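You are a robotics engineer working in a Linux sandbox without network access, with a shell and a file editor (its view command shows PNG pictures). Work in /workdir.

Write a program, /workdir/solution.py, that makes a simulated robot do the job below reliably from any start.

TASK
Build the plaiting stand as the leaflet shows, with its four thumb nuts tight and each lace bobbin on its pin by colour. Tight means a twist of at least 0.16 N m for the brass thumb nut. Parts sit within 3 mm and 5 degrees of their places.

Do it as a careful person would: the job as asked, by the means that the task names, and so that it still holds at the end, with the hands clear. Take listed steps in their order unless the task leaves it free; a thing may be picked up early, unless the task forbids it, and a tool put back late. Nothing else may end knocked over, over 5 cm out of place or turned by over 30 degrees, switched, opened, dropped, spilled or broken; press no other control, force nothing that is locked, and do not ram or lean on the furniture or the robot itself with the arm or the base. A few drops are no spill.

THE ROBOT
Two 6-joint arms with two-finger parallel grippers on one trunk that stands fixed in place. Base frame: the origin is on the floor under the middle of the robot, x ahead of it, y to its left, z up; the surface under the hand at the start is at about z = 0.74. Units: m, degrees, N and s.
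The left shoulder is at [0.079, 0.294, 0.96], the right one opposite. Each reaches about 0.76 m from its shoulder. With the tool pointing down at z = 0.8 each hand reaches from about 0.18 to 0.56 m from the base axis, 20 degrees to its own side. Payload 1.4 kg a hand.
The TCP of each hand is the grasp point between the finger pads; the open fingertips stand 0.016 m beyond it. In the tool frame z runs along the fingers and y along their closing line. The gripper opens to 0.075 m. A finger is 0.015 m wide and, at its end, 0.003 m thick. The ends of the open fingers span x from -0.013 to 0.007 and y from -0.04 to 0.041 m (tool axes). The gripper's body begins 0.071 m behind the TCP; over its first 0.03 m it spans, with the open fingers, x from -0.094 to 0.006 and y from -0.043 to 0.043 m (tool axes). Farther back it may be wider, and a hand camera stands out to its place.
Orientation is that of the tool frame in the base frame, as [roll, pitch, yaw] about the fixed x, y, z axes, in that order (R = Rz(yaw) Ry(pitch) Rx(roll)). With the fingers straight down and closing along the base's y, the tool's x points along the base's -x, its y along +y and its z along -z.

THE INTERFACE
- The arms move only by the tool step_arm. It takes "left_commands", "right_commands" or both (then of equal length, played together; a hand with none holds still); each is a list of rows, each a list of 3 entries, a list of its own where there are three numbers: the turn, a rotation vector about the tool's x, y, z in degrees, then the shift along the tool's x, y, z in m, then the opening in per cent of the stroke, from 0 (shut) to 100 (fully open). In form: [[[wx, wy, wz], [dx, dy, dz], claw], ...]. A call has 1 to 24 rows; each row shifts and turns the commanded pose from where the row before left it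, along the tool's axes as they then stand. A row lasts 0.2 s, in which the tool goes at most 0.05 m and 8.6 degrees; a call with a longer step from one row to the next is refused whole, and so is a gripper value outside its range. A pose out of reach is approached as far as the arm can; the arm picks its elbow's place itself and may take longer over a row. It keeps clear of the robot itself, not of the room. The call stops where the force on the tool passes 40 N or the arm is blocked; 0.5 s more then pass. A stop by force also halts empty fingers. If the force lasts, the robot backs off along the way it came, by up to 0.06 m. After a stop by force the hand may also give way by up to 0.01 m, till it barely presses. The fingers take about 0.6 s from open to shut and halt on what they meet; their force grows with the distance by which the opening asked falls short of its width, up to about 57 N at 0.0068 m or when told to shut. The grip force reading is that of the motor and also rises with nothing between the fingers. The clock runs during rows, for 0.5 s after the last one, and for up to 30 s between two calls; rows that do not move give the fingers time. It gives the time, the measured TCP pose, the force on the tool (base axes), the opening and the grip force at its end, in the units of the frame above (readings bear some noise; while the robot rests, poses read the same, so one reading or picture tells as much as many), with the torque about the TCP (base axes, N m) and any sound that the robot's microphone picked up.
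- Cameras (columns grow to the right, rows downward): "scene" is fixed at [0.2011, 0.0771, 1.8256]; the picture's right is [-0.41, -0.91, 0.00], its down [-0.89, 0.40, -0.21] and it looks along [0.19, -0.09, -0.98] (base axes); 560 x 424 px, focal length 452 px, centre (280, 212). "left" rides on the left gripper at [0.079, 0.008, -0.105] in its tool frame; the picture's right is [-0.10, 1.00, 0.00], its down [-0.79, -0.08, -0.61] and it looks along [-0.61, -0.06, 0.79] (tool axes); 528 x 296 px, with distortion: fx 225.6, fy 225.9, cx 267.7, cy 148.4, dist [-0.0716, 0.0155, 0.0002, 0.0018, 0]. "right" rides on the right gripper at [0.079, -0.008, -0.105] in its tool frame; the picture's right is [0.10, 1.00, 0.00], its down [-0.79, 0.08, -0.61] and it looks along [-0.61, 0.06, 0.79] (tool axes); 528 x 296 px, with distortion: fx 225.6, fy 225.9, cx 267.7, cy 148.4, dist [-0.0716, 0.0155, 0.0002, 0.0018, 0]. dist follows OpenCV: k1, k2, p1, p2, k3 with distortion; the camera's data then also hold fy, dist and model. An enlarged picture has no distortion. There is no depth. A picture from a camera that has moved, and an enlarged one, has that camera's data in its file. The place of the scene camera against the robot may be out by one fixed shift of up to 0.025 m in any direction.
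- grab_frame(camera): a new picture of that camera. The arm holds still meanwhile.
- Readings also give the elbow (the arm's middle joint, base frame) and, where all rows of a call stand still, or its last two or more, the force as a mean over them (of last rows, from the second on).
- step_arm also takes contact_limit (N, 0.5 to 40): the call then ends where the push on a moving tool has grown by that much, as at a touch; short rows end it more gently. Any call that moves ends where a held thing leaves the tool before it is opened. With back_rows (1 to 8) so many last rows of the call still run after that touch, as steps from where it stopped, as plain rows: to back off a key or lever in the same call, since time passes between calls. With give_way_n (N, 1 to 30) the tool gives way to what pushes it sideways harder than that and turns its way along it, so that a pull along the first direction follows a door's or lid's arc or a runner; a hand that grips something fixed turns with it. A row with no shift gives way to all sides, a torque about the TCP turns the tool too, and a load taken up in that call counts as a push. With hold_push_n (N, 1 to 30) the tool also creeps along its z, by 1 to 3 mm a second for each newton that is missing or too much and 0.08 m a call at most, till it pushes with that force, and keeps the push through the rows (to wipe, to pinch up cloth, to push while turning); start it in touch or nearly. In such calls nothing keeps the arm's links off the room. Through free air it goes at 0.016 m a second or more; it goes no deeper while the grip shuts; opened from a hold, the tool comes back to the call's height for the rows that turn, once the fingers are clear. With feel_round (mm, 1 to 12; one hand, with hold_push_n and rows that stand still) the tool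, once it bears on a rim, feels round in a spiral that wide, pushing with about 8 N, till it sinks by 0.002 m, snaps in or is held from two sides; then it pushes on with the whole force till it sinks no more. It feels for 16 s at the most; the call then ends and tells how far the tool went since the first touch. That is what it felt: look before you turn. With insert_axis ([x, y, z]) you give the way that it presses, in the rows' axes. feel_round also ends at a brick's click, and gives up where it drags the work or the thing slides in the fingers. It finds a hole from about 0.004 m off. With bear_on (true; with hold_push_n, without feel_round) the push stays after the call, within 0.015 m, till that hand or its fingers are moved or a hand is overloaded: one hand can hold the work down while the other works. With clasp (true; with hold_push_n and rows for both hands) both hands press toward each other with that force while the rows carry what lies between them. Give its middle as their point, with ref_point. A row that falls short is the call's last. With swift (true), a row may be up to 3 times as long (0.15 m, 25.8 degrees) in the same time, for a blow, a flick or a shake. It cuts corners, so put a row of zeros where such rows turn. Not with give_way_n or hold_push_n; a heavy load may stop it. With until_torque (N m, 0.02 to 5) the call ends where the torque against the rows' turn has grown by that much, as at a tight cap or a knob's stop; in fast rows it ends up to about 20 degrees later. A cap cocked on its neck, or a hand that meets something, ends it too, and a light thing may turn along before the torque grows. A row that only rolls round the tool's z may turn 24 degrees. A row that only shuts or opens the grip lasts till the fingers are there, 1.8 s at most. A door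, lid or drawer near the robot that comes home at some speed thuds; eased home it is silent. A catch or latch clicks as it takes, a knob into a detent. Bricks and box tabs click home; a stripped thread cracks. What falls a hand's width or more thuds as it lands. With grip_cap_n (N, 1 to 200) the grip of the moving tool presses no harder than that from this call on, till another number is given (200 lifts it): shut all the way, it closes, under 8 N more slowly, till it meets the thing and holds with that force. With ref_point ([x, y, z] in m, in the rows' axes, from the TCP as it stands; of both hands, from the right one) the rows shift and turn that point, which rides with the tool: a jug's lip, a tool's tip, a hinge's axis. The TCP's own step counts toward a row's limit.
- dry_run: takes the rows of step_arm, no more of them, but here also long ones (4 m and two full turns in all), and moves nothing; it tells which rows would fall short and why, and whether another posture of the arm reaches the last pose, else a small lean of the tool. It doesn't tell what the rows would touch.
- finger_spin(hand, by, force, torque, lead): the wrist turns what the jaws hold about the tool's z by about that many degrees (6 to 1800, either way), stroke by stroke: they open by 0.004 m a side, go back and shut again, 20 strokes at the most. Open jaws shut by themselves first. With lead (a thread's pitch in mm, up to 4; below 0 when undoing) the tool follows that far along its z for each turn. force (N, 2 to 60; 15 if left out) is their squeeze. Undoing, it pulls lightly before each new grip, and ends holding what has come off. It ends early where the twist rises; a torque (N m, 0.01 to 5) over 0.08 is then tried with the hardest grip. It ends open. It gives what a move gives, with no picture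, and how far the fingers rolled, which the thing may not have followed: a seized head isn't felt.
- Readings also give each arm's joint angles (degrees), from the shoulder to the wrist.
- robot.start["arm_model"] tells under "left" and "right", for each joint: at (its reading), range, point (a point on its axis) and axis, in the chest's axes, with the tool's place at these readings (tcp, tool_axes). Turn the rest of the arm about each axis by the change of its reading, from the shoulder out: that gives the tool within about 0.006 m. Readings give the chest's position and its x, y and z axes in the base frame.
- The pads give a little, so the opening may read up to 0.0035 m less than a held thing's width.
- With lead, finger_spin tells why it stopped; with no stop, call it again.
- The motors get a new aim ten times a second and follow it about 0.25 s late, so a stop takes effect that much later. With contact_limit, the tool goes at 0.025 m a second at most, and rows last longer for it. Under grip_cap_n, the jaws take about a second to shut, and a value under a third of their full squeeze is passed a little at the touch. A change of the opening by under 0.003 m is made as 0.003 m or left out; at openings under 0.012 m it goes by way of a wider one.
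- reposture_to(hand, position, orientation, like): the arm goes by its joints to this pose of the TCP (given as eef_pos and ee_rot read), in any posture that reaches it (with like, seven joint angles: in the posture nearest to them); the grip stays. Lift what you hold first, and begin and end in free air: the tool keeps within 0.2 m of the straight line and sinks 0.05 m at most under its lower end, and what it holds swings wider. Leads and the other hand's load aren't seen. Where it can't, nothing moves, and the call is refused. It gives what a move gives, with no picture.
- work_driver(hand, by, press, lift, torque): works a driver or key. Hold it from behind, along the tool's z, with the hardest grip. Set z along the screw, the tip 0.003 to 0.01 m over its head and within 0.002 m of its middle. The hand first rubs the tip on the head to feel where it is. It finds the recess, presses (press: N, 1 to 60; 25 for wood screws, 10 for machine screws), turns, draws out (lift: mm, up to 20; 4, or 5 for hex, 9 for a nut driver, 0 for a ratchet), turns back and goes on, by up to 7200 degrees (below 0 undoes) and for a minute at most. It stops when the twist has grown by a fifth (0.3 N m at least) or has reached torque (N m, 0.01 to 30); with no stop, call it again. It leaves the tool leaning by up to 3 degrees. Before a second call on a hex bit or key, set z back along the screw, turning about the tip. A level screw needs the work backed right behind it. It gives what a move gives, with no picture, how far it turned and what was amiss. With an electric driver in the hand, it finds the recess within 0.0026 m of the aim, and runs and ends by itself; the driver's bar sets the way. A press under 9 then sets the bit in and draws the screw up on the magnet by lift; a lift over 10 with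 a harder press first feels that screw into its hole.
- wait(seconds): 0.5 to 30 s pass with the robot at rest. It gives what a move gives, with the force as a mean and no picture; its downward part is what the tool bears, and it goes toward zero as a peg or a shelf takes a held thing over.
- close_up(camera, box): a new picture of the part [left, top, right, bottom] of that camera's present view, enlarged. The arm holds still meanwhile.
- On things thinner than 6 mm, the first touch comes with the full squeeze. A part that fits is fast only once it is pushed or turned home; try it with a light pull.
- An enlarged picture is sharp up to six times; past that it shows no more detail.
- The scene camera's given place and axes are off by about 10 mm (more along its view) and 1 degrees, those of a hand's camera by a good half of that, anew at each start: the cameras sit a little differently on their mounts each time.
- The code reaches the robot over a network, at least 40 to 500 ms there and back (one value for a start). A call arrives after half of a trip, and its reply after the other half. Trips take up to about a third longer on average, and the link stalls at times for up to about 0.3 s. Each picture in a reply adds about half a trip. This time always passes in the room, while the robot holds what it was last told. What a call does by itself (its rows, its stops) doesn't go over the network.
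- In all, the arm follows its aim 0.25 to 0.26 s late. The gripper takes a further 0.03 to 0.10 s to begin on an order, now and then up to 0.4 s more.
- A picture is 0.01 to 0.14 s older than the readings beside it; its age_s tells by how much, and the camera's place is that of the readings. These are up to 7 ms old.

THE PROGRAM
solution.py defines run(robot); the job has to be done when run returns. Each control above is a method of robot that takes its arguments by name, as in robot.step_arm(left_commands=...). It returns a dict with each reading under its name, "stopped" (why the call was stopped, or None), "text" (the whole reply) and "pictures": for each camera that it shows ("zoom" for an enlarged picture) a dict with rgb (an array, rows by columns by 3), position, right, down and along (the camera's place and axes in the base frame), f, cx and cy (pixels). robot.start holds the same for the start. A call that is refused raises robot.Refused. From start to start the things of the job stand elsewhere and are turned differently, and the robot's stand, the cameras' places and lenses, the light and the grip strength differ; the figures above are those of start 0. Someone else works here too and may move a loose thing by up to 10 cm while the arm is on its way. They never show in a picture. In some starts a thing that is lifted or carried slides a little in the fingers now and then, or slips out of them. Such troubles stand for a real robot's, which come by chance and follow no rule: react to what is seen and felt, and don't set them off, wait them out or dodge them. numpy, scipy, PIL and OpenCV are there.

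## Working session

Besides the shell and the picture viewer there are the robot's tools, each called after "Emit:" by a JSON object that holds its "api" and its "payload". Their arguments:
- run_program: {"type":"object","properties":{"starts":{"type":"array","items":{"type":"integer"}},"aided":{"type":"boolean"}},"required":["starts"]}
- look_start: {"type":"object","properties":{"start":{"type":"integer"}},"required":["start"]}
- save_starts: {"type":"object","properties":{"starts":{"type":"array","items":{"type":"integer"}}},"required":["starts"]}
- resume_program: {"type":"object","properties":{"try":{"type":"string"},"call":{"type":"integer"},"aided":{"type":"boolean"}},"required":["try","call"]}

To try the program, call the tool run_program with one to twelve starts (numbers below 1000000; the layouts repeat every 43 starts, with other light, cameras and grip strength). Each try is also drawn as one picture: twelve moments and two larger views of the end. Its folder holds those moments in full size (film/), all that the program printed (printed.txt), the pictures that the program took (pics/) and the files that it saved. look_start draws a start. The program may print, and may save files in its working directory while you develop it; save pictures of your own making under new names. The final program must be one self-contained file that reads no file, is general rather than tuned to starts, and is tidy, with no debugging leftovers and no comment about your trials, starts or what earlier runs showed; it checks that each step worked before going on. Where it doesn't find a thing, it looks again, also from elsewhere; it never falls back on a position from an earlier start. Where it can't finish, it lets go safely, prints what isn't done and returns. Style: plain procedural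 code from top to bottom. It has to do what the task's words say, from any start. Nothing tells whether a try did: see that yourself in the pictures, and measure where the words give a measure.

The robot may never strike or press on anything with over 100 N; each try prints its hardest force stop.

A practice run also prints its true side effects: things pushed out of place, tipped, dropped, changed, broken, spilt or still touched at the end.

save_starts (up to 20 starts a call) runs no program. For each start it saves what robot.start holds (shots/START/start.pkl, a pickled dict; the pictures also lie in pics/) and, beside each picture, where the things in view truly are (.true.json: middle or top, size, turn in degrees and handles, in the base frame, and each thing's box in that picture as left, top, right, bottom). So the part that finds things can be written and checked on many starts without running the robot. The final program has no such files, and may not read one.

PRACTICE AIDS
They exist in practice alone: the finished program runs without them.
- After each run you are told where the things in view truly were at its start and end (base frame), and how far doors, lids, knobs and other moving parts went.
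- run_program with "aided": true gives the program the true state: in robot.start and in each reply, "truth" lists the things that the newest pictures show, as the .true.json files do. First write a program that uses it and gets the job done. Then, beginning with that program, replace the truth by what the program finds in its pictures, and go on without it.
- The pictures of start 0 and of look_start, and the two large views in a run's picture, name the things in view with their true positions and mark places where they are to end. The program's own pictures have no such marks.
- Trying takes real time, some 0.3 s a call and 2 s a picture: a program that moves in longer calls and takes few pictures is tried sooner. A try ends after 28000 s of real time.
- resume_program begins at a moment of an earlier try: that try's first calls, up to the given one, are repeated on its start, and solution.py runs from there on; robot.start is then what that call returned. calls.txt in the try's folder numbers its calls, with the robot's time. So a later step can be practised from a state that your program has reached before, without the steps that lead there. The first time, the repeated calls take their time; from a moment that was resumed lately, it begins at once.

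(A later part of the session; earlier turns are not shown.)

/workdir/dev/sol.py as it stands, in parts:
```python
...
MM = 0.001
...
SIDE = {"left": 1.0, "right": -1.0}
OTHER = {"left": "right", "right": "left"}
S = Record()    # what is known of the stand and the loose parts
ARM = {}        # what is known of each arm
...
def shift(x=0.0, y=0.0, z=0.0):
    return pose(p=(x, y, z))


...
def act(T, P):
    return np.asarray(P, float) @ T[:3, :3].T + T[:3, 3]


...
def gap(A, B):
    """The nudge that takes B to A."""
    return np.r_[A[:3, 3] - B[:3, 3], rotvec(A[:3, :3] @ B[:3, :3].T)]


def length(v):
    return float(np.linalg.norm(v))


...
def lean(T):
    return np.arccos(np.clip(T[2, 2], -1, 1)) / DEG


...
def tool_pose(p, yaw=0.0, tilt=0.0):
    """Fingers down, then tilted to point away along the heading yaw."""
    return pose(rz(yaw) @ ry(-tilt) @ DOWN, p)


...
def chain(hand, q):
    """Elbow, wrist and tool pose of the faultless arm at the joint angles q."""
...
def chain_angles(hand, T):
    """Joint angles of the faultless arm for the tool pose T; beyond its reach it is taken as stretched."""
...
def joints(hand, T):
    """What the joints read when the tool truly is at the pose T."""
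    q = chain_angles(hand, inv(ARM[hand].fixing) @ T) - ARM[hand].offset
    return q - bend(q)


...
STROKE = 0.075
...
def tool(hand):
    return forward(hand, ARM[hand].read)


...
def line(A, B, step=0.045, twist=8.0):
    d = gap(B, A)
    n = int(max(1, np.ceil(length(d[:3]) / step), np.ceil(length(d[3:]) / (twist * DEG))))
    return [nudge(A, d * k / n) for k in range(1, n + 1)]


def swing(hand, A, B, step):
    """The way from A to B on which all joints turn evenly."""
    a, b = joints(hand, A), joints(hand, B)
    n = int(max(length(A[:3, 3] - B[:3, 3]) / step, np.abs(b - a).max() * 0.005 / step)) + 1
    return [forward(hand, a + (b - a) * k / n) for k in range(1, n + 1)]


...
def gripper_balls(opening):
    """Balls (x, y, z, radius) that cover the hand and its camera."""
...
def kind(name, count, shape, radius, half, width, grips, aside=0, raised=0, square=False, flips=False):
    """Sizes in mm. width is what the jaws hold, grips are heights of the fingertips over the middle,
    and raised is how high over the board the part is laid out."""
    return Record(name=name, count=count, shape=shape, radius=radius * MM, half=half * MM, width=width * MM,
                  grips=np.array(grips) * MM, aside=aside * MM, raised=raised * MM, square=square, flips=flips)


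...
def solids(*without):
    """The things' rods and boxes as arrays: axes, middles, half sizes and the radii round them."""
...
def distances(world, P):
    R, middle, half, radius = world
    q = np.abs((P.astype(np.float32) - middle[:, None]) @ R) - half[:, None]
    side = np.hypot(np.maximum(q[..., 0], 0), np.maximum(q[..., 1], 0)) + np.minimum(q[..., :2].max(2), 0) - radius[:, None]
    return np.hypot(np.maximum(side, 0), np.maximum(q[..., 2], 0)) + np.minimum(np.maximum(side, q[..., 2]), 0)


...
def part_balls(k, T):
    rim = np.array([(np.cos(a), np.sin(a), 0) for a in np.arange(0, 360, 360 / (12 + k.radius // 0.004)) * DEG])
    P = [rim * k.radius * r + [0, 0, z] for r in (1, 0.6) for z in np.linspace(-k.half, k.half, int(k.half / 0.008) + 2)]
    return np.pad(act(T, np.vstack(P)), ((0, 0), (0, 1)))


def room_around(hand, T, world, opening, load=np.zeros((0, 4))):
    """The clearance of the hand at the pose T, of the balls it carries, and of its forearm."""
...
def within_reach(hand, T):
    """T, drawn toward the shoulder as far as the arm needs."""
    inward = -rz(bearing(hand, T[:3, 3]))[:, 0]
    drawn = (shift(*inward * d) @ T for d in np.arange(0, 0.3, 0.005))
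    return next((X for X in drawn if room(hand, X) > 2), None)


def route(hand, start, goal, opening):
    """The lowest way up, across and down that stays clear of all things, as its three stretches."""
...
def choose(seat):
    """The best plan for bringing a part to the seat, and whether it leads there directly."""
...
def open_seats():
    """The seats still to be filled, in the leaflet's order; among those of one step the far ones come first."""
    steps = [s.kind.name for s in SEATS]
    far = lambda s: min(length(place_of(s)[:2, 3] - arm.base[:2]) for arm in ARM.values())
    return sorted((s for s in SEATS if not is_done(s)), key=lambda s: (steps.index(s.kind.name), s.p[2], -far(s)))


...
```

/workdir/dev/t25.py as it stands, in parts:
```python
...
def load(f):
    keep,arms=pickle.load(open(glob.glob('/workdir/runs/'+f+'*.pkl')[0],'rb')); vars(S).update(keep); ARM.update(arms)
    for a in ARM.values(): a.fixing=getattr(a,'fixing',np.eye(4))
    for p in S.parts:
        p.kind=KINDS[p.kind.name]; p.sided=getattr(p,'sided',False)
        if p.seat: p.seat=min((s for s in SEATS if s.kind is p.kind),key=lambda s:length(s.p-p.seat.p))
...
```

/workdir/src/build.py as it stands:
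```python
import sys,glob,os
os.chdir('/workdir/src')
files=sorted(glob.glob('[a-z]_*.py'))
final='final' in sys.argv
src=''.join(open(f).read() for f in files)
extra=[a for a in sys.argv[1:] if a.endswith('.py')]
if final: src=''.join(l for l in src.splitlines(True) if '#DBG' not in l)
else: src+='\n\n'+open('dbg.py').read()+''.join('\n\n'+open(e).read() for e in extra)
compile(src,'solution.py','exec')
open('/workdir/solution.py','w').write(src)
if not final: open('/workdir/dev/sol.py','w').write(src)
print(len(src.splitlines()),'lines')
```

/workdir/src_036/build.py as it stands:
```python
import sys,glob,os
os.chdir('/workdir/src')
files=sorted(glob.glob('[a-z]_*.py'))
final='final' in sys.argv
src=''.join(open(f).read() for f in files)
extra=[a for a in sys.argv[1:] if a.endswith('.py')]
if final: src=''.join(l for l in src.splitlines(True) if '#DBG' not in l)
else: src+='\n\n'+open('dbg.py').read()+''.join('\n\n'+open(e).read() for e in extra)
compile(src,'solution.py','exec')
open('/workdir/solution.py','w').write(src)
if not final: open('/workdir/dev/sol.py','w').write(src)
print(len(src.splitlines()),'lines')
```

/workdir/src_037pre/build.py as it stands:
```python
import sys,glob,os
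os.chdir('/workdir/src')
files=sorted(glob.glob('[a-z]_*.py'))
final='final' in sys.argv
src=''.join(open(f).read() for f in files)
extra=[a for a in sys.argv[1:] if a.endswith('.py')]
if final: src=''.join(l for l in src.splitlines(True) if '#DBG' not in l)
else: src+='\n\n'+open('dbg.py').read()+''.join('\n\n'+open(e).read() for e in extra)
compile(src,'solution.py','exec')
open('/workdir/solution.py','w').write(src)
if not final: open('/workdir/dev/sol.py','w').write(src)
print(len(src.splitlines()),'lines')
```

```bash
cd /workdir/src; cat e_calib.py f_find.py
```

```text
# ---------------------------------------------------------------- calibrating the arms on the foot

def begin(robot):
    S.robot, S.parts, S.foot, S.rack, S.dropped, S.failed = robot, [], None, None, None, []
    side = min(-555, robot.start["right_eef_pos"][1] / MM - 125)
    S.keep_off = [(box(600, 900, 0, 895, 700) + box(900, 50, 0, 1600, 0, side), np.eye(4))]
    for hand in SIDE:
        base = np.array(robot.start["arm_model"][hand]["point"][0]) * [1, 1, 0] + robot.start["chest position"]
        ARM[hand] = Record(base=base, offset=np.zeros(6), fixing=np.eye(4), opening=STROKE, part=None, views=[], tips=[])
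    note(robot.start)
    for hand, arm in ARM.items():
        arm.lens = robot.start["pictures"][hand]
        arm.mount = arm.given_mount = inv(chain(hand, arm.read)[2]) @ stated_pose(arm.lens)
        arm.aim = arm.read.copy()


def adjust():
    """Joint offsets, arm fixings, camera mounts and the foot's place that best explain all views of foot and fingers."""
    spread = np.r_[np.tile(np.r_[0.6, 0.4, 0.45, 2.5, 2, 3, np.repeat([4.5 * MM, 0.35 * DEG, 1.4 * MM, 0.18 * DEG], 3)], 2),
                   0.1, 0.1, 1.0]

    def unpack(x):
        x = x * spread
        for hand, own in zip(SIDE, (x[:18], x[18:36])):
            arm, s = ARM[hand], SIDE[hand]
            # The readings are squared up at the tool, so a wrist's offset comes with a shift of the whole arm.
            usual = np.array([4.1 * own[3], -s * (1.3 + 1.1 * own[4]), -3.1, 0.36 * s, -0.65, 0]) * np.repeat([MM, DEG], 3)
            arm.offset = own[:6]
            arm.mount = arm.given_mount @ nudge(np.eye(4), own[6:12])
            arm.fixing = nudge(shift(*arm.base), usual + own[12:]) @ shift(*-arm.base)
        return nudge(S.foot, np.r_[x[36:38], 0, 0, 0, x[38]])

    def misses(x):
        foot = unpack(x)
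        seen = [gap(forward(hand, read) @ arm.mount @ X, foot) / np.repeat([0.8 * MM, 0.18 * DEG], 3)
                for hand, arm in ARM.items() for read, X, _ in arm.views]
        seen += [(act(arm.mount, tip) - TIP) / (0.5 * MM) for arm in ARM.values() for tip in arm.tips]
        return np.concatenate([x] + [m / np.sqrt(np.sqrt(1 + m @ m / 12)) for m in seen])

    S.foot = unpack(least_squares(misses, np.zeros(39), max_nfev=15).x)


def view_fingers(hand):
    """Finds the fingertips in their camera's picture, for the calibration."""
    arm, T = ARM[hand], tool(hand)
    pic = snap(hand, T[:3, 3], 0.13)
    pic.img, pic.hands = 255 * (pic.img / 255) ** 0.6, []
    far = T[:3, 3] - pic.eye[:3, 3]
    seen, share = max((locate(fingertips(arm.gap), shift(*far * k) @ T, [pic], [6, 6, 6, 0.4, 0.4, 0.4], 0.015)
                       for k in (-0.06, -0.03, 0, 0.03, 0.06)), key=lambda g: g[1])
    log("fingers", hand, round(share, 2), np.round(act(inv(T) @ seen, TIP) / MM - TIP / MM, 1))  #DBG
    show("fingers", [pic], [(fingertips(arm.gap), seen)])  #DBG
    if share > 0.7:
        arm.tips.append(act(inv(pic.eye) @ seen, TIP))


def search_foot(pic):
    """The foot's pose in a wide picture, if it is there."""
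    found = []
    centre = pic.eye[:3, 3] + pic.eye[:3, :3] @ [0, -0.2, 1] * 0.3
    for x, y, yaw, z in itertools.product((-0.07, 0.07), (-0.14, 0, 0.14), range(0, 90, 6), (-0.015, 0.015)):
        T, shifts = pose(rz(yaw), (centre[0] + x, centre[1] + y, FOOT_Z + z)), grid(0.07, 0.005)
        scores = scan(BARE_FOOT, T, pic, shifts, 3.0, spacing=7)
        found.append((scores.max(), shift(*shifts[scores.argmax()]) @ T))
    best = None, 0.0
    for _, T in sorted(found, key=lambda f: -f[0])[:8]:
        best = max(best, fit(BARE_FOOT, T, [pic], [20, 20, 20, 4, 4, 6], (10, 8, 6, 4, 3, 3, 2)), key=lambda g: g[1])
    log("search_foot", best[1])  #DBG
    return best[0] if best[1] > 0.7 else None


def add_view(hand, pic, seen):
    ARM[hand].views.append((pic.read, inv(pic.eye) @ seen, pic))
    adjust()


def find_foot():
    for x, y in ((0.47, 0.07), (0.42, 0.15), (0.45, -0.05), (0.55, 0.1), (0.35, 0.05), (0.5, 0.25), (0.45, -0.2)):
        target = np.array([x, y, FOOT_Z])
        hand = go_and_see(target, 0.32, slant=10)
        pic = snap(hand, target, 0.5)
        seen = search_foot(pic)
        if seen is not None:
            S.foot = pose(rz(heading(seen[:3, 0])), [*seen[:2, 3], FOOT_Z])
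            return add_view(hand, pic, seen)
    raise Trouble("the stand's foot is not to be found")


def view_foot(hand):
    """Fits the foot in a new picture and, if it is clear, adds that view to the calibration."""
    reach = 0.02 if ARM[hand].views else 0.05
    pic = snap(hand, S.foot[:3, 3], 0.26 + 2 * reach)
    best = S.foot, 0.0
    for yaw, far in itertools.product((0, -5, 5), (0, -0.05, 0.05)):
        start = nudge(S.foot, np.r_[(S.foot[:3, 3] - pic.eye[:3, 3]) * far, 0, 0, yaw * DEG])
        best = max(best, locate(BARE_FOOT, start, [pic], [20, 20, 20, 5, 5, 5], reach), key=lambda g: g[1])
        if best[1] > 0.85:
            break
    log("view_foot", hand, round(best[1], 2), np.round(gap(best[0], S.foot) / np.repeat([MM, DEG], 3), 1))  #DBG
    show("foot", [pic], [(BARE_FOOT, best[0])])  #DBG
    if best[1] > 0.72:
        add_view(hand, pic, best[0])


def label_side():
    """By how much the foot's frame has to be turned for the white label to lie toward -x."""
    patch = np.array([(-62.5 + x, y, 0) for x in (-6, 6) for y in range(-32, 33, 4)]) * MM
    brightness = []
    for quarter in range(4):
        seen = [colour(pic, act(pic.eye @ X @ pose(rz(90 * quarter)), patch)) for arm in ARM.values() for _, X, pic in arm.views]
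        brightness.append(np.median([c.min() for c in seen if c is not None] or [0]))
    log("label", brightness)  #DBG
    if max(brightness) < 1.5 * sorted(brightness)[-2]:
        raise Trouble("the foot's label is not to be seen")
    return pose(rz(90 * np.argmax(brightness)))


def calibrate():
    find_foot()
    for hand in SIDE:
        for aside, slant, distance in ((0, 15, 0.3), (50, 5, 0.25), (45, 35, 0.32), (0, 35, 0.26), (-45, 35, 0.32),
                                       (-50, 5, 0.25), (0, 0, 0.22)):
            go_and_see(S.foot[:3, 3], distance, [hand], aside, slant)
            view_foot(hand)
            if len(ARM[hand].tips) < 3:
                view_fingers(hand)
        if len(ARM[hand].views) < 3:
            raise Trouble(f"the {hand} camera does not see the foot well")
    adjust()
    for hand, arm in ARM.items(): log(hand, "rms", np.sqrt(np.mean([(gap(forward(hand, r) @ arm.mount @ X, S.foot) / np.repeat([MM, DEG], 3)) ** 2 for r, X, _ in arm.views], 0)).round(2))  #DBG
    S.foot = S.foot @ label_side()
    for arm in ARM.values(): arm.views = []  #DBG
    log("foot", S.foot[:3, 3], heading(S.foot[:3, 0]))  #DBG
    for hand in SIDE: log(hand, ARM[hand].offset.round(2), (gap(ARM[hand].mount, ARM[hand].given_mount) / np.repeat([MM, DEG], 3)).round(2), [((act(ARM[hand].mount, t) - TIP) / MM).round(1) for t in ARM[hand].tips])  #DBG


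# ---------------------------------------------------------------- finding the parts

TINTS = {"black": (55, 53, 54), "teal": (50, 130, 140), "red": (135, 53, 51), "orange": (200, 116, 66)}
OVERVIEW = [(-60, -150), (-230, -150), (-230, 40), (-70, 40), (-230, 230), (-230, 420), (-60, 420), (-60, 590), (-230, 590)]


def new_part(k, T, tint=None):
    """face is the direction of the side that has to come up, where the sides look alike and one has proved wrong."""
    return Record(kind=k, T=T, tint=tint, seat=None, tight=False, face=None)


def of_kind(name):
    return [p for p in S.parts if p.kind.name == name]


def loose(name):
    return [p for p in of_kind(name) if p.seat is None]


def missing(k):
    return k.count - len(of_kind(k.name))


def is_upside_down(part):
    return part.face is not None and part.face[2] < -0.7


def forget(part):
    S.parts = [p for p in S.parts if p is not part]


def floor_under(p):
    """The height of the table, the board, the foot or the seated top, whichever bears a thing at p."""
    x, y, _ = act(inv(S.rack), p) / MM
    u, v, w = act(inv(S.foot), p) / MM
    if np.hypot(u, v) < 85 and w > 100 and any(top.seat for top in of_kind("top")):
        return TOP_Z
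    if max(abs(u), abs(v)) < 75:
        return FOOT_Z
    return BOARD_Z if abs(x + 130) < 174 and abs(y - 226) < 369 else TABLE_Z


def rest_height(k, R):
    return k.half * abs(R[2, 2]) + k.radius * np.hypot(R[0, 2], R[1, 2])


def attitudes(k, upset):
    """The ways in which a part may lie: upright, or else every other way."""
    if k.name == "leg":
        return [rz(yaw) @ ry(90) for yaw in range(0, 360, 8)] * upset
    if not upset:
        return [np.eye(3)]
    if k.name == "top":
        return [rz(yaw) @ ry(12) for yaw in range(0, 360, 90)]
    tilted = [rz(yaw) @ ry(slope) for yaw in range(0, 360, 45) for slope in (22, 45)]
    lying = [rz(yaw) @ ry(90) for yaw in range(0, 180 if k.flips else 360, 15)]
    return tilted + lying + [ry(180)] * (not k.flips)


def on_ray(pic, p, z):
    eye = pic.eye[:3, 3]
    return eye + (p - eye) * (z - eye[2]) / (p[2] - eye[2])


def candidates(shape, pic, poses, reach):
    """Scores and places for a shape in the picture, within reach of each of the poses; the best come first."""
    found = []
    for T in poses:
        cells = grid(reach + 0.035, 0.07) + T[:3, 3]
        for cell in cells[inside(pic, pixels(pic, cells), -40)]:
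            shifts = grid(0.036, 1.5 * length(cell - pic.eye[:3, 3]) / pic.f + 0.5 * MM)
            scores = scan(shape, pose(T[:3, :3], cell), pic, shifts, 1.6, (), 5)
            found += [(score, pose(T[:3, :3], cell + d)) for score, d in peaks(scores, shifts, 3, 0.015) if score > 0.25]
    return sorted(found, key=lambda f: -f[0])


def stands_out(k, T, pic):
    """The share of a part's image that has a colour unlike all that lies round it."""
    uv = pixels(pic, part_balls(k, T)[:, :3])
    middle, rim = uv.mean(0), uv[ConvexHull(uv, qhull_options="QJ").vertices]
    d = np.log(sample(pic.img, middle + 0.7 * (uv[::3] - middle)) + 8)[:, None] - np.log(sample(pic.img, middle + 1.3 * (rim - middle)) + 8)
    unlike = np.linalg.norm(d - 0.65 * d.mean(2, keepdims=True), axis=2) > 0.2
    return float(np.mean(unlike.mean(1) ** 4))


def is_new(k, T, pic, cover):
    """Whether a part may lie at T, in plain view and clear of what is known."""
    p, core = T[:3, 3], lambda other: min(other.radius, other.half)
    return (inside(pic, pixels(pic, p), 10) and act(inv(S.rack), p)[0] < 0.09
            and all(length(p - q.T[:3, 3]) > core(k) + core(q.kind) - 2 * MM for q in S.parts)
            and abs(p[2] - rest_height(k, T) - floor_under(p)) < 0.025 and unhidden(pic, p[None] + 2 * MM * UP, cover)[0])


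def tint_of(k, T, pic, others):
    """The colour of a part's upper face, or of its side where it lies."""
    a = np.arange(0, 360, 15) * DEG
    face = np.column_stack([0.6 * k.radius * np.cos(a), 0.6 * k.radius * np.sin(a), k.half * np.sign(T[2, 2]) + 0 * a])
    side = np.outer(np.cos(a), 0.6 * k.half * UP)
    return colour(pic, act(T, face if abs(T[2, 2]) > 0.6 else side), others)


def hue_gap(tint, name):
    return length(np.diff(np.log(tint / TINTS[name])))


def colour_fits(k, tint):
    if tint is None:
        return False
    if k.name == "guide":
        return tint.min() > 120 and tint.max() < 1.4 * tint.min()
    if k.name == "bobbin":
        return hue_gap(tint, "black") > 0.4 or tint.max() < 100
    return tint[0] > 1.2 * tint[2] or tint.min() > 200


def measure(k, T, pic, others, reach=0.0):
    """Fits a loose part near the pose T; where that agrees with the picture, its height is taken from what bears it."""
    doubt = [12, 12, 4, 1.5, 1.5, 10] if reach and lean(T) < 3 else [12, 12, 12, 10, 10, 10]
    if reach:
        T, share = locate(k.shape, T, [pic], doubt, reach, others)
    else:
        T, share = fit(k.shape, T, [pic], doubt, (10, 7, 5, 3, 2, 2), others)
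    if k.flips and T[2, 2] < 0:
        T = T @ pose(ry(180))
    for R, slope in [(rz(heading(T[:3, 0])), 0.3)] * bool(lean(T) < 20) + [(T[:3, :3], 3)]:
        levels = [floor_under(T[:3, 3] + d) + rest_height(k, R) + z for d in grid(0.016, 0.016) for z in (0, k.raised)]
        level = min(levels, key=lambda z: abs(z - T[2, 3]))
        if abs(level - T[2, 3]) < 0.04 * length(T[:3, 3] - pic.eye[:3, 3]):
            rested = pose(R, on_ray(pic, T[:3, 3], level))
            rested, rested_share = fit(k.shape, rested, [pic], [10, 10, 0.8, slope, slope, 5], (5, 3, 2, 2), others)
            if rested_share > share - 0.16 or rested[:3, 2] @ T[:3, 2] > np.cos(6 * DEG):
                return rested, max(share, rested_share)
    return T, share


def likely_places(k, pic, upset):
    """The few places in a wide picture that look most like a part of the kind."""
    below = on_ray(pic, act(pic.eye, [*(np.array(pic.img.shape[1::-1]) / 2 - pic.c) / pic.f, 1]), BOARD_Z - 4 * MM)
    areas = [(below + 1.3 * k.raised * UP, 0.25)]
    areas += [(np.r_[S.foot[:2, 3], z], 0.07) for z in (FOOT_Z, TOP_Z) if S.dropped is not None and k.name != "top"]
    cover, rated, kept = things() + pic.hands, [], []
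    for centre, reach in areas:
        poses = [pose(R, centre + rest_height(k, R) * UP) for R in attitudes(k, upset)]
        for score, T in candidates(DISC if k.name == "top" else k.shape, pic, poses, reach)[:600]:
            rated.append((score * (0.2 + stands_out(k, T, pic)), T))
    for rating, T in sorted(rated, key=lambda r: -r[0])[:100]:
        if len(kept) < missing(k) + 1 and rating > 0.25 and all(length(T[:3, 3] - p) > 0.015 for p in kept):
            if is_new(k, T, pic, cover) and colour_fits(k, tint_of(k, T, pic, cover)):
                log("   likely", k.name, round(rating, 2), (T[:3, 3] / MM).round(), round(lean(T)))  #DBG
                kept.append(T[:3, 3])
    return kept


def close_width(k):
    return 0.07 + max(2.2 * k.radius, 3.4 * k.half)


def examine(k, p, pic, cover):
    """The pose in which a part near the point p fits an enlarged picture best, and how well."""
    spins = [rz(a) for a in range(0, 90, 3)] if k.name == "top" else [np.eye(3)]
    shifts, tried = grid(0.008 + 0.1 * k.radius, 3 * length(p - pic.eye[:3, 3]) / pic.f), []
    for R, spin in itertools.product(attitudes(k, False) + attitudes(k, True), spins):
        T = pose(R @ spin, on_ray(pic, p, floor_under(p) + rest_height(k, R) + k.raised))
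        scores = scan(k.shape, T, pic, shifts, 3.5, cover + pic.hands, 10)
        tried.append((scores.max() + 0.1 * (lean(T) < 1), shift(*shifts[scores.argmax()]) @ T))
    fits = [measure(k, T, pic, cover) for _, T in sorted(tried, key=lambda t: -t[0])[:6]]
    ray = (p - pic.eye[:3, 3]) / length(p - pic.eye[:3, 3])
    fits = [(T, share * (k.half > k.radius or abs(T[:3, 2] @ ray) > 0.25)) for T, share in fits]    # seen on edge, a disc is like any edge
    T, share = max(fits, key=lambda f: f[1] + 0.08 * (lean(f[0]) < 3))
    return T, share - 0.4 * max(0, 0.85 - share_shown(k.shape, T, pic, cover)) - max(0, 0.4 - stands_out(k, T, pic))


def discover(k, hand, wide, upset, least):
    """Takes note of the parts of a kind that the hand's camera sees and that are not known yet."""
    for p in likely_places(k, wide, upset):
        if missing(k):
            pic, cover = snap(hand, p, close_width(k)), things()
            T, share = examine(k, p, pic, cover)
            tint = tint_of(k, T, pic, cover)
            log("   seen", k.name, round(share, 2), round(share_shown(k.shape, T, pic, cover), 2), round(stands_out(k, T, pic), 2), (T[:3, 3] / MM).round(), round(lean(T)), None if tint is None else tint.round(), missing(k), is_new(k, T, pic, cover), colour_fits(k, tint))  #DBG
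            show("seen_" + k.name, [pic], [(k.shape, T)], cover)  #DBG
            if share > least and is_new(k, T, pic, cover) and colour_fits(k, tint):
                S.parts.append(new_part(k, T, tint))


def find_rack():
    guess = np.r_[S.foot[:2, 3] + [0.085, -0.23], BOARD_Z]
    for aside, slant in ((0, 15), (30, 25), (-30, 25), (0, 35)):
        pic = snap(go_and_see(guess + 0.04 * UP, 0.3, aside=aside, slant=slant), guess + 0.05 * UP, 0.45)
        places = candidates(FULL_RACK, pic, [pose(rz(yaw), guess) for yaw in range(-6, 7, 3)], 0.07)[:8]
        fits = [fit(FULL_RACK, T, [pic], [10, 10, 3, 0.4, 0.4, 3]) for _, T in places]
        T, share = max(fits + [(None, 0)], key=lambda f: f[1])
        log("rack", share)  #DBG
        if share > 0.6:
            show("rack", [pic], [(FULL_RACK, T)])  #DBG
            S.rack = pose(rz(heading(T[:3, 0])), [*T[:2, 3], BOARD_Z])
            S.parts += [new_part(KINDS["leg"], S.rack @ shift(0, y * MM, 0.069)) for y in RACK_YS]
            return
    raise Trouble("the rack with the legs is not to be found")


def search(kinds, near=None, rounds=3):
    """Looks for the missing parts of the kinds: round the point near, then all over the board."""
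    board = [act(S.rack, np.array([x, y, 0]) * MM) for x, y in OVERVIEW]
    tours = [([near], 0, 0, 0.66), ([near], 50, 20, 0.62), ([near], -50, 20, 0.58)] * (near is not None)
    tours += [(board, 0, 0, 0.66), (board[::-1], 40, 15, 0.62), (board, -40, 15, 0.55)][:rounds]
    for (places, aside, slant, least), upset in itertools.product(tours, (False, True)):
        for p in places:
            if not any(missing(k) for k in kinds):
                return
            try:
                hand = go_and_see(p, 0.3, aside=aside, slant=slant)
            except Trouble:
                continue
            wide = snap(hand, p, 0.42)
            for k in filter(missing, kinds):
                discover(k, hand, wide, upset, least)
            show("search", [wide], [(p.kind.shape, p.T) for p in S.parts])  #DBG


def survey():
    find_rack()
    S.keep_off = [(WALL + box(400, 600, 0, 50, -100, 226), S.rack)]
    search(list(KINDS.values()), rounds=2)
    S.keep_off = [(WALL + BOARD + PEGS, S.rack)]
```

```bash
cd /workdir/dev; cat t25.py t26.py t30.py brief.py; ls /workdir/runs/037_start11/ck /workdir/runs/037_start3/ck /workdir/runs/037_start57/ck /workdir/runs/037_start2/ck /workdir/runs/037_start19/ck
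```

```text
from shapefit import *
import glob,time,sol
sol.log=print
np.set_printoptions(precision=3,suppress=True,linewidth=220)
def load(f):
    keep,arms=pickle.load(open(glob.glob('/workdir/runs/'+f+'*.pkl')[0],'rb')); vars(S).update(keep); ARM.update(arms)
    for a in ARM.values(): a.fixing=getattr(a,'fixing',np.eye(4))
    for p in S.parts:
        p.kind=KINDS[p.kind.name]; p.sided=getattr(p,'sided',False)
        if p.seat: p.seat=min((s for s in SEATS if s.kind is p.kind),key=lambda s:length(s.p-p.seat.p))
if __name__=='__main__':
    load('036_start13/ck/620_'); seat=[s for s in SEATS if s.kind.name=='guide'][0]
    plan,_=choose(seat); h=plan.hand; goal=shift(z=.04)@plan.start@plan.grip; world=solids()
    print(plan.start[:3,3],tool(h)[:3,3],goal[:3,3],joints(h,goal),room_around(h,goal,world,STROKE))
    for z in np.arange(0,.3,.03):
        B=within_reach(h,shift(z=z)@goal); print(round(z,2),None if B is None else (B[:3,3],round(room_around(h,B,world,STROKE),4)))
    load('036_start4/ck/572_'); p=loose('nut')[0]; print(p.T)
    for h in SIDE: print(h,length(p.T[:2,3]-ARM[h].base[:2]),bearing(h,p.T[:3,3]))
from t25 import *
def why(part,tilts,lying=False):
    k=part.kind; world=solids(part); opening=min(k.width+2*MARGIN,STROKE)
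    starts=turns(k,part.T)+turns(k,part.T@pose(ry(180)))*(k.flips and is_lying(part.T))
    for h in SIDE:
        for tilt in tilts:
            grip=grip_pose(k,tilt,k.grips[0]); out=[]
            for P in starts:
                T=P@grip
                if T[2,2]>-0.3: continue
                q=joints(h,T); q2=joints(h,shift(z=.045)@T); sl=np.min([q-LIMITS[:,0],LIMITS[:,1]-q,q2-LIMITS[:,0],LIMITS[:,1]-q2],0)
                if sl.min()<4: out.append('j%d'%(sl.argmin()+1)); continue
                balls=gripper_balls(round(opening,3)).copy(); balls[:,:3]=act(T,balls[:,:3])
                d=distances(world,balls[:,:3])-balls[:,3]; i=np.unravel_index(d.argmin(),d.shape)
                out.append('%d:%.0f@%s'%(heading(-T[:3,0]),room_around(h,T,world,opening)/MM,(world[1][i[0]]*100).round().astype(int).tolist() if d.min()<0.003 else ''))
            print(h,tilt,' '.join(out))
load('036_start13/ck/620_'); p=loose('guide')[0]; print(p.T[:3,3],[(q.kind.name,(q.T[:3,3]/MM).round()) for q in S.parts if not q.seat], S.foot[:3,3])
why(p,(-20,-10,0,10,20,30))
load('036_start4/ck/572_'); p=loose('nut')[0]; print(p.T, [(q.kind.name,(q.T[:3,3]/MM).round()) for q in S.parts if not q.seat],floor_under(p.T[:3,3]),act(inv(S.rack),p.T[:3,3]))
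why(p,(40,60,80,100))
from t25 import *
import sys
sol.log=lambda *a: None
sol.search=lambda *a,**k: None
tilt=lambda p: round(np.arctan2(p.grip[0,2],-p.grip[2,2])/DEG)
for f in sys.argv[1:]:
    flip=f.endswith('!'); f=f.rstrip('!')
    load(f); S.failed=[]; n=0; print(f)
    for p in S.parts: p.face=None; p.tight=getattr(p,'tight',False)
    if flip:
        for p in loose('nut'): p.face=-UP
    while open_seats():
        st=open_seats()[0]; t=time.time(); n+=1
        if n>40: break
        try: plan,direct=choose(st)
        except Trouble as e: print('FAIL',e,round(time.time()-t)); p=(parts_for(st) or [new_part(st.kind,np.eye(4))])[0]; S.parts+=[p]*(not any(p is q for q in S.parts)); p.seat=st; p.T=place_of(st); p.tight=True; continue
        print(st.kind.name[:3]+('' if direct else ' RELAY %d->%d w%d'%(lean(plan.start),lean(plan.goal),plan.width/MM)),plan.hand[0]+str(tilt(plan)),'c%.0f'%plan.cost,'%.0fs'%(time.time()-t) if time.time()-t>3 else '',end='| ')
        part=plan.part
        if direct: part.seat=st; part.T=place_of(st); part.tight=True
        else:
            T=plan.goal
            if part.face is not None: part.face=T[:3,2]*np.sign(part.face@plan.start[:3,2])
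            R=rz(heading(T[:3,2]))@ry(90) if is_lying(T) else np.eye(3)
            part.T=T if part.kind.square else pose(R,T[:3,3]+(rest_height(part.kind,R)-rest_height(part.kind,T))*UP)
    print()
import sys,re
run=sys.argv[1]; a=sys.argv[2] if len(sys.argv)>2 else 'checkpoint survey'; b=sys.argv[3] if len(sys.argv)>3 else 'NEVER'
on=False; out=[]; num=lambda s:[float(x) for x in re.findall(r'-?\d+\.?\d*',s)]
f=lambda v:','.join('%.0f'%x if abs(x)>=10 else '%.1f'%x for x in v)
last_plan=''
for l in open(f'/workdir/runs/{run}/log.txt'):
    l=l.rstrip()
    if not on: on=bool(re.search(a,l)); continue
    if re.search(b,l): break
    t=l.strip(); v=num(t)
    if t.startswith('attempt'): out.append(f'a({f(v[1:4])})')
    elif t.startswith('plan'): last_plan=' '.join(t.split()[2:5:2])
    elif t.startswith('inspect'): out.append(f'{t.split()[1]}[{last_plan}] i{v[0]}({f(v[1:4])})')
    elif t.startswith('at grip'): out.append(f'g{v[2]}')
    elif t.startswith('closed'): out.append(f'c{v[0]*1000:.1f}')
    elif t.startswith('sink'): out.append(f's{v[2]}')
    elif t.startswith('hold') and (v[0]<.55 or max(map(abs,v[2:8]))>1.2): out.append(f'HOLD{v[0]}({f(v[2:8])})')
    elif t.startswith('stand') and (v[1]<.5 or max(map(abs,v[3:9]))>4): out.append(f'STAND{v[1]}/{v[2]}({f(v[3:9])})')
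    elif t.startswith('in place'): out.append(f'P{v[0]}({f(v[2:5])})')
    elif t.startswith('stroke '): out.append('.')
    elif t.startswith('step'): out.append(f'{v[1]}')
    elif t.startswith('strokes'): out.append(t)
    elif t.startswith('== check'):
        if 'hover' in t: out.append('|H%d'%v[0])
        else: out.append('=%s@%d/%ds\n'%(t.split()[2][:-1],v[0],v[1]))
    elif t.startswith(('TROUBLE','stop','gone','seek')): out.append(t[:60].upper())
print(' '.join(out))
/workdir/runs/037_start11/ck:
107_set_weight.pkl
121_hover_weight.pkl
128_set_weight.pkl
144_hover_leg.pkl
151_set_leg.pkl
166_hover_leg.pkl
173_set_leg.pkl
190_hover_leg.pkl
197_set_leg.pkl
210_hover_leg.pkl
217_set_leg.pkl
234_hover_top.pkl
242_set_top.pkl
259_hover_nut.pkl
267_placed_nut.pkl
325_set_nut.pkl
340_hover_nut.pkl
348_placed_nut.pkl
405_set_nut.pkl
420_hover_nut.pkl
428_placed_nut.pkl
485_set_nut.pkl
500_hover_nut.pkl
508_placed_nut.pkl
567_set_nut.pkl
568_trouble.pkl
569_trouble.pkl
570_trouble.pkl
599_hover_guide.pkl
606_set_guide.pkl
623_hover_bobbin.pkl
630_set_bobbin.pkl
640_trouble.pkl
654_trouble.pkl
669_trouble.pkl
684_trouble.pkl
698_trouble.pkl
714_trouble.pkl
729_trouble.pkl
743_trouble.pkl
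758_trouble.pkl
773_trouble.pkl
788_trouble.pkl
805_trouble.pkl
86_survey.pkl
99_hover_weight.pkl

/workdir/runs/037_start19/ck:
100_set_weight.pkl
113_hover_weight.pkl
120_set_weight.pkl
134_hover_leg.pkl
149_set_leg.pkl
162_hover_leg.pkl
169_set_leg.pkl
184_hover_leg.pkl
191_set_leg.pkl
207_hover_leg.pkl
215_set_leg.pkl
232_hover_top.pkl
241_set_top.pkl
257_hover_nut.pkl
265_placed_nut.pkl
321_set_nut.pkl
335_hover_nut.pkl
343_placed_nut.pkl
404_set_nut.pkl
421_hover_nut.pkl
429_placed_nut.pkl
490_set_nut.pkl
506_hover_nut.pkl
514_placed_nut.pkl
571_set_nut.pkl
582_trouble.pkl
600_hover_guide.pkl
607_set_guide.pkl
618_trouble.pkl
639_hover_bobbin.pkl
646_set_bobbin.pkl
661_hover_bobbin.pkl
668_set_bobbin.pkl
681_trouble.pkl
696_trouble.pkl
710_trouble.pkl
725_trouble.pkl
740_trouble.pkl
756_trouble.pkl
770_trouble.pkl
784_trouble.pkl
800_trouble.pkl
80_survey.pkl
815_trouble.pkl
829_trouble.pkl
92_hover_weight.pkl

/workdir/runs/037_start2/ck:
103_set_weight.pkl
134_hover_weight.pkl
141_set_weight.pkl
157_hover_leg.pkl
164_set_leg.pkl
181_hover_leg.pkl
188_set_leg.pkl
205_hover_leg.pkl
223_set_leg.pkl
245_hover_leg.pkl
256_set_leg.pkl
273_hover_top.pkl
280_set_top.pkl
295_hover_nut.pkl
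303_placed_nut.pkl
365_set_nut.pkl
377_hover_nut.pkl
385_placed_nut.pkl
444_set_nut.pkl
457_trouble.pkl
477_trouble.pkl
488_trouble.pkl
522_hover_nut.pkl
530_placed_nut.pkl
587_set_nut.pkl
588_trouble.pkl
589_trouble.pkl
590_trouble.pkl
591_trouble.pkl
592_trouble.pkl
593_trouble.pkl
594_trouble.pkl
595_trouble.pkl
596_trouble.pkl
597_trouble.pkl
598_trouble.pkl
599_trouble.pkl
82_survey.pkl
94_hover_weight.pkl

/workdir/runs/037_start3/ck:
107_set_weight.pkl
121_hover_weight.pkl
128_set_weight.pkl
146_hover_leg.pkl
157_set_leg.pkl
173_hover_leg.pkl
183_set_leg.pkl
200_hover_leg.pkl
211_set_leg.pkl
225_hover_leg.pkl
232_set_leg.pkl
245_trouble.pkl
263_hover_top.pkl
271_set_top.pkl
285_hover_nut.pkl
293_placed_nut.pkl
357_set_nut.pkl
371_hover_nut.pkl
379_placed_nut.pkl
441_set_nut.pkl
455_hover_nut.pkl
463_placed_nut.pkl
521_set_nut.pkl
538_hover_nut.pkl
546_placed_nut.pkl
604_set_nut.pkl
605_trouble.pkl
606_trouble.pkl
607_trouble.pkl
608_trouble.pkl
609_trouble.pkl
610_trouble.pkl
611_trouble.pkl
612_trouble.pkl
613_trouble.pkl
614_trouble.pkl
615_trouble.pkl
616_trouble.pkl
84_survey.pkl
96_hover_weight.pkl

/workdir/runs/037_start57/ck:
168_survey.pkl
183_hover_weight.pkl
192_set_weight.pkl
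206_hover_weight.pkl
213_set_weight.pkl
228_hover_leg.pkl
235_set_leg.pkl
253_hover_leg.pkl
260_set_leg.pkl
278_hover_leg.pkl
285_set_leg.pkl
300_hover_leg.pkl
322_set_leg.pkl
341_hover_top.pkl
359_set_top.pkl
373_hover_nut.pkl
381_placed_nut.pkl
440_set_nut.pkl
453_hover_nut.pkl
461_placed_nut.pkl
524_set_nut.pkl
538_hover_nut.pkl
555_placed_nut.pkl
612_set_nut.pkl
744_trouble.pkl
745_trouble.pkl
746_trouble.pkl
747_trouble.pkl
748_trouble.pkl
749_trouble.pkl
750_trouble.pkl
751_trouble.pkl
752_trouble.pkl
753_trouble.pkl
754_trouble.pkl
755_trouble.pkl
```

```bash
cd /workdir/runs; for s in 11 19; do echo "=== $s"; grep -n "TROUBLE" 037_start$s/log.txt | head -5; n=$(grep -n "TROUBLE" 037_start$s/log.txt | grep "no clear" | head -1 | cut -d: -f1); sed -n "$((n-32)),$((n+8))p" 037_start$s/log.txt | cut -c1-220; done
```

```text
=== 11
580:TROUBLE no clear way for the right hand
587:TROUBLE no clear way for the right hand
594:TROUBLE no clear way for the right hand
653:TROUBLE no clear way for the right hand
665:TROUBLE no clear way for the right hand
   stroke -22 [ 0.6  0.1 -0.3] [-1.9, -0.7, 0.2] 0.06 0.0197 1274.6
   stroke -22 [ 1.   0.3 -0.7] [-1.6, -2.2, 0.1] 0.02 0.0194 1284.2
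   stroke -22 [ 1.3  0.1 -1.1] [-1.0, -0.4, 0.6] 0.03 0.0186 1293.9
   stroke -22 [ 1.6  0.1 -0.4] [1.0, -0.5, 0.3] 0.09 0.0197 1303.6
   stand 3.0 0.74 0.85 [ 0.23 -0.03  0.08 -0.01  0.02 -0.01]
   [152_stand t=1308.2]
   stroke -22 [ 0.1  0.8 -0.9] [-2.5, -2.3, -1.0] 0.07 0.0194 1313.2
   stroke -22 [ 0.1  0.4 -1.2] [-1.9, -1.5, -0.6] 0.03 0.0186 1322.5
   stroke -22 [ 0.7 -0.6 -0.4] [-0.9, -0.3, -0.5] 0.0 0.0197 1331.8
   stroke -22 [ 0.7  0.5 -1.3] [-2.0, -1.2, 0.0] 0.02 0.0194 1341.5
   stand 3.0 0.74 0.85 [ 0.14  0.07 -0.08  0.01 -0.02  0.04]
   [153_stand t=1346.1]
   stroke -21 [ 0.5  0.4 -0.4] [-0.5, -0.4, 0.6] 0.08 0.0183 1353.5
   stop: right stopped in row 4 (right hand): the torque grew by the amount asked; the commanded pose is now the measured one
   stroke 88 [-0.3 -0.5 -0.1] [-0.6, 1.3, -0.1] -0.03 0.0197 1360.0
      step 85 0.12 0.0197
      step 82 0.21 0.0197
      step 79 0.28 0.0197
      step 76 0.22 0.0197
      step 73 0.24 0.0197
      step 70 0.32 0.0197
      step 67 0.32 0.0197
   stand 2.0 0.76 0.8 [-0.92  0.04  0.12  0.   -0.05  0.11]
   [154_stand t=1370.2]
   in place? nut 0.8 0.98 [ 0.3 -0.1 -0.4  0.1  0.1  0. ]
   [155_placed t=1370.2]
== checkpoint set_nut: call 567 t=1371.8 wall=11:09:19 cpu=86
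plan guide right tilt 10 cost 14.2 yaws 45 0 lean 0 0 width 0.058
plan guide left tilt 30 cost 29.5 yaws -90 -15 lean 0 0 width 0.058
plan guide right tilt 25 cost 18.6 yaws 60 15 lean 0 0 width 0.058
plan guide left tilt 20 cost 18.7 yaws -30 -15 lean 0 0 width 0.058
plan guide right tilt -15 cost 20.5 yaws -30 150 lean 0 0 width 0.058
TROUBLE no clear way for the right hand
== checkpoint trouble: call 568 t=1396.3 wall=11:10:03 cpu=110
plan guide right tilt 10 cost 14.2 yaws 45 0 lean 0 0 width 0.058
plan guide left tilt 30 cost 29.5 yaws -90 -15 lean 0 0 width 0.058
plan guide right tilt 25 cost 18.6 yaws 60 15 lean 0 0 width 0.058
plan guide left tilt 20 cost 18.7 yaws -30 -15 lean 0 0 width 0.058
plan guide right tilt -30 cost 24.5 yaws 60 165 lean 0 0 width 0.058
TROUBLE no clear way for the right hand
== checkpoint trouble: call 569 t=1419.0 wall=11:10:41 cpu=131
=== 19
582:TROUBLE the guide has left the fingers
613:TROUBLE the bobbin has left the fingers
673:TROUBLE no clear way for the right hand
686:TROUBLE no clear way for the right hand
698:TROUBLE no clear way for the right hand
      settle [ 0.3 -1.3 -0.5 -0.1  0.3  0.1]
   at grip [ 0.5 -0.9 -0.4 -0.1  0.2  0.1]
   closed 0.0241 56.1 [-0.5  0.5  0.1  0.2  0.  -0.3]
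   stand 3.0 0.69 0.72 [-0.98  1.5   0.27 -0.02 -0.03  0.19]
   [170_stand t=1495.5]
   hold 0.89 0.81 [ 0.09 -0.06  4.1   0.13 -0.69 -0.24]
   [171_hold t=1495.5]
== checkpoint hover_bobbin: call 661 t=1497.5 wall=11:12:25 cpu=115
   attempt 0 [  0.4   0.1 -10.1] offset [0. 0. 0.] drift [ 0.2 -1.4 -1.7 -0.2  0.2  0.2] [1.0, 2.3, 0.5] 1500.7
   sink [-0.   0.3 -0.2] [3.2, 1.4, 1.4]
   stand 2.0 0.72 0.96 [ 0.51 -0.56 -0.43  0.05  0.04 -0.01]
   [172_stand t=1506.6]
   in place? bobbin 0.83 0.9 [ 0.1 -0.  -0.2 -0.   0.   0. ]
   [173_placed t=1506.6]
== checkpoint set_bobbin: call 668 t=1508.1 wall=11:13:01 cpu=116
plan bobbin left tilt 25 cost 7.2 yaws -45 -31 lean 0 0 width 0.025500000000000002
plan bobbin right tilt 50 cost 20.9 yaws 30 44 lean 0 0 width 0.025500000000000002
plan bobbin left tilt 25 cost 7.3 yaws -60 -31 lean 0 0 width 0.025500000000000002
plan bobbin left tilt 25 cost 9.2 yaws -60 -31 lean 0 0 width 0.025500000000000002
plan bobbin right tilt 50 cost 24.2 yaws -91 60 lean 89 0 width 0.025500000000000002
inspect bobbin 0.82 [ 3.7  5.6 -0.1  2.4 -0.   0.7]
   [174_inspect_bobbin t=1530.6]
plan bobbin left tilt 25 cost 7.2 yaws -45 -31 lean 0 0 width 0.025500000000000002
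plan bobbin right tilt 50 cost 20.9 yaws 30 44 lean 0 0 width 0.025500000000000002
plan bobbin left tilt 25 cost 7.3 yaws -60 -31 lean 0 0 width 0.025500000000000002
plan bobbin left tilt 25 cost 9.2 yaws -60 -31 lean 0 0 width 0.025500000000000002
plan bobbin right tilt 55 cost 24.8 yaws 90 60 lean 91 0 width 0.025500000000000002
inspect bobbin 0.75 [-0.2 -2.9  0.3 -2.7  0.   0.1]
   [175_inspect_bobbin t=1548.2]
      settle [ 1.2 -1.2  3.   0.2 -0.4 -0.2]
   at grip [ 0.7 -0.2  0.3 -0.2 -0.2 -0. ]
   closed 0.0249 56.2 [-0.4  0.2 -0.7  0.   0.1 -0. ]
TROUBLE no clear way for the right hand
== checkpoint trouble: call 681 t=1558.5 wall=11:14:48 cpu=149
plan bobbin left tilt 25 cost 7.2 yaws -45 -31 lean 0 0 width 0.025500000000000002
plan bobbin right tilt 50 cost 20.9 yaws 30 44 lean 0 0 width 0.025500000000000002
plan bobbin left tilt 25 cost 7.3 yaws -60 -31 lean 0 0 width 0.025500000000000002
plan bobbin left tilt 25 cost 9.2 yaws -60 -31 lean 0 0 width 0.025500000000000002
plan bobbin right tilt 55 cost 24.7 yaws -90 60 lean 90 0 width 0.025500000000000002
inspect bobbin 0.71 [-1.2 -1.7  0.8 -2.2  0.   0.4]
   [176_inspect_bobbin t=1583.3]
```

```bash
cd /workdir/src; python3 build.py; cd /workdir/dev; cat > t31.py <<'E'
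from t25 import *
sol.log=lambda *a: None
def culprit(hand,T,world,opening,load=np.zeros((0,4))):
    balls=np.vstack([gripper_balls(round(opening,3)),load]); loc=balls[:,:3].copy(); balls[:,:3]=act(T,balls[:,:3])
    elbow,wrist,_=chain(hand,chain_angles(hand,T)); fore=np.pad(np.linspace(wrist,elbow,6),((0,0),(0,1)),constant_values=.045)
    allb=np.vstack([balls,fore]); d=distances(world,allb[:,:3])-allb[:,3]; i=np.unravel_index(d.argmin(),d.shape)
    return '%.0f solid@%s ball %s'%(d.min()/MM,(world[1][i[0]]/MM).round().astype(int).tolist(),(loc[i[1]]/MM).round() if i[1]<len(loc) else 'forearm')
def explain(hand,start,goal,opening):
    arm,world=ARM[hand],solids(); load=part_balls(arm.part.kind,arm.hold) if arm.part else np.zeros((0,4))
    free=lambda T: room_around(hand,T,world,opening,load)
    print('start',(start[:3,3]/MM).round(),joints(hand,start).round(),culprit(hand,start,world,opening,load))
    print('goal',(goal[:3,3]/MM).round(),joints(hand,goal).round(),culprit(hand,goal,world,opening,load))
    for z in np.arange(min(start[2,3],goal[2,3]),max(start[2,3],goal[2,3],.95)+.15,.03):
        A,B=(T if z<=T[2,3] else within_reach(hand,shift(z=z-T[2,3])@T) for T in (start,goal))
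        if A is None or B is None: print(round(z,3),'None',A is None,B is None); continue
        out=[]
        for path in (line(start,A,.01),swing(hand,A,B,.015),line(B,goal,.01)):
            T=min(path,key=free); out.append(culprit(hand,T,world,opening,load))
        print(round(z,3),(A[:3,3]/MM).round(),(B[:3,3]/MM).round(),out)
if __name__=='__main__':
  for f in ('037_start11/ck/568_','037_start3/ck/605_','037_start2/ck/588_'):
    load(f); S.failed=[]; st=open_seats()[0]; plan,direct=choose(st); h=plan.hand
    print(f,st.kind.name,h,direct,plan.start[:3,3],lean(plan.start))
    rest=tool_pose([0.24,0.385*SIDE[OTHER[h]],1.0],0,5); print('other parked',length(gap(tool(OTHER[h]),rest)[:3]))
    if length(gap(tool(OTHER[h]),rest)[:3])>.02: print(route(OTHER[h],tool(OTHER[h]),rest,STROKE) is None)
    explain(h,tool(h),shift(z=.04)@plan.start@plan.grip,max(plan.opening,ARM[h].gap))
E
python3 t31.py
```

```text
1957 lines
037_start11/ck/568_ guide right False [ 0.214 -0.093  0.765] 0.005197569137399183
other parked 0.001485032306056577
start [360. -75. 959.] [ 37.  18.  87.  61.  81. -36.] 25 solid@[328, -63, 908] ball [ 7. 34. 16.]
goal [218. -95. 825.] [ 36.  16. 128.  41.  76.  64.] 7 solid@[395, -36, 892] ball [ -94.   48. -101.]
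0.825 [360. -75. 959.] [218. -95. 825.] ['25 solid@[328, -63, 908] ball [ 7. 34. 16.]', '-7 solid@[395, -36, 892] ball [-94.  53. -56.]', '7 solid@[395, -36, 892] ball [ -94.   48. -101.]']
0.855 [360. -75. 959.] [218. -95. 855.] ['25 solid@[328, -63, 908] ball [ 7. 34. 16.]', '-6 solid@[395, -36, 892] ball [-86.  59. -51.]', '-4 solid@[395, -36, 892] ball [-94.  62. -70.]']
0.885 [360. -75. 959.] [218. -95. 885.] ['25 solid@[328, -63, 908] ball [ 7. 34. 16.]', '8 solid@[367, -102, 908] ball [ -1. -37.  16.]', '-4 solid@[395, -36, 892] ball [-94.  62. -70.]']
0.915 [360. -75. 959.] [218. -95. 915.] ['25 solid@[328, -63, 908] ball [ 7. 34. 16.]', '13 solid@[367, -102, 908] ball [  7. -37.  16.]', '-4 solid@[395, -36, 892] ball [-94.  62. -56.]']
0.945 [360. -75. 959.] [218. -95. 945.] ['25 solid@[328, -63, 908] ball [ 7. 34. 16.]', '18 solid@[367, -102, 908] ball [  6. -37.  16.]', '-5 solid@[395, -36, 892] ball [-94.  62. -56.]']
0.975 [360. -75. 975.] [218. -95. 975.] ['33 solid@[328, -63, 908] ball [ 7. 34. 16.]', '42 solid@[328, -63, 908] ball [ 7. 34. 16.]', '-5 solid@[395, -36, 892] ball [-94.  62. -56.]']
1.005 [ 360.  -75. 1005.] [ 218.  -95. 1005.] ['34 solid@[328, -63, 908] ball [ 7. 34. 16.]', '71 solid@[328, -63, 908] ball [ 7. 34. 16.]', '-4 solid@[395, -36, 892] ball [-94.  62. -56.]']
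1.035 None False True
1.065 None False True
1.095 None True True
037_start3/ck/605_ guide left False [0.196 0.083 0.764] 0.053886459871955755
other parked 0.0036156491160189526
start [351. 113. 959.] [33. 12. 95. 59. 95. 18.] 28 solid@[369, 143, 908] ball [ 0. 34. 16.]
goal [202.  89. 824.] [ 29.  18. 134.  36.  61.  70.] 6 solid@[42, 0, 870] ball [  7.  45. -20.]
0.824 [351. 113. 959.] [202.  89. 824.] ['28 solid@[369, 143, 908] ball [ 0. 34. 16.]', '-8 solid@[355, 113, 835] ball [-94. -34. -56.]', '6 solid@[42, 0, 870] ball [  7.  45. -20.]']
0.854 [351. 113. 959.] [202.  89. 854.] ['28 solid@[369, 143, 908] ball [ 0. 34. 16.]', '-7 solid@[380, 72, 892] ball [ -6. -34.  16.]', '1 solid@[42, 0, 870] ball [ 7. 38.  6.]']
0.884 [351. 113. 959.] [202.  89. 884.] ['28 solid@[369, 143, 908] ball [ 0. 34. 16.]', '-7 solid@[380, 72, 892] ball [-94. -62. -63.]', '-5 solid@[380, 72, 892] ball [-76. -62. -70.]']
0.914 [351. 113. 959.] [202.  89. 914.] ['28 solid@[369, 143, 908] ball [ 0. 34. 16.]', '5 solid@[322, 115, 907] ball [-94. -62. -56.]', '-7 solid@[380, 72, 892] ball [-94. -62. -70.]']
0.944 [351. 113. 959.] [202.  89. 944.] ['28 solid@[369, 143, 908] ball [ 0. 34. 16.]', '18 solid@[309, 61, 908] ball [ -6. -37.  16.]', '-6 solid@[380, 72, 892] ball [-85. -62. -63.]']
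0.974 [351. 113. 974.] [202.  89. 974.] ['35 solid@[369, 143, 908] ball [ 3. 34. 16.]', '41 solid@[369, 143, 908] ball [-6. 37. 16.]', '-7 solid@[380, 72, 892] ball [-94. -62. -56.]']
1.004 [ 351.  113. 1004.] [ 202.   89. 1004.] ['37 solid@[369, 143, 908] ball [ 3. 34. 16.]', '71 solid@[369, 143, 908] ball [-2. 37. 16.]', '-6 solid@[380, 72, 892] ball [-94. -62. -56.]']
1.034 None False True
1.064 None False True
1.094 None True True
037_start2/ck/588_ nut left False [0.345 0.31  0.765] 89.7742466832182
other parked 0.00172977888928607
start [405. 135. 955.] [25. 21. 84. 61. 93. 17.] 26 solid@[416, 103, 908] ball [ -5. -20.  16.]
goal [354. 316. 812.] [-13.  55.  80.  79.  77.  19.] 25 solid@[345, 310, 765] ball [-6. 18. 16.]
0.812 [405. 135. 955.] [354. 316. 812.] ['26 solid@[416, 103, 908] ball [ -5. -20.  16.]', '-8 solid@[410, 204, 835] ball [ -7. -21.   9.]', '25 solid@[345, 310, 765] ball [-6. 18. 16.]']
0.842 [405. 135. 955.] [354. 316. 842.] ['26 solid@[416, 103, 908] ball [ -5. -20.  16.]', '-7 solid@[444, 170, 892] ball [ -9. -25. -12.]', '25 solid@[345, 310, 765] ball [-6. 18. 16.]']
0.872 [405. 135. 955.] [339. 315. 872.] ['26 solid@[416, 103, 908] ball [ -5. -20.  16.]', '-7 solid@[444, 170, 892] ball [ -1. -18.  12.]', '25 solid@[345, 310, 765] ball [-6. 18. 16.]']
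0.902 [405. 135. 955.] [299. 313. 902.] ['26 solid@[416, 103, 908] ball [ -5. -20.  16.]', '-1 solid@[377, 198, 907] ball [  5. -18.   9.]', '25 solid@[345, 310, 765] ball [-6. 18. 16.]']
0.932 [405. 135. 955.] [234. 309. 932.] ['26 solid@[416, 103, 908] ball [ -5. -20.  16.]', '-0 solid@[377, 198, 907] ball [ -6. -19.  16.]', '25 solid@[345, 310, 765] ball [-6. 18. 16.]']
0.962 None False True
0.992 None False True
1.022 None False True
1.052 None False True
1.082 None True True
```

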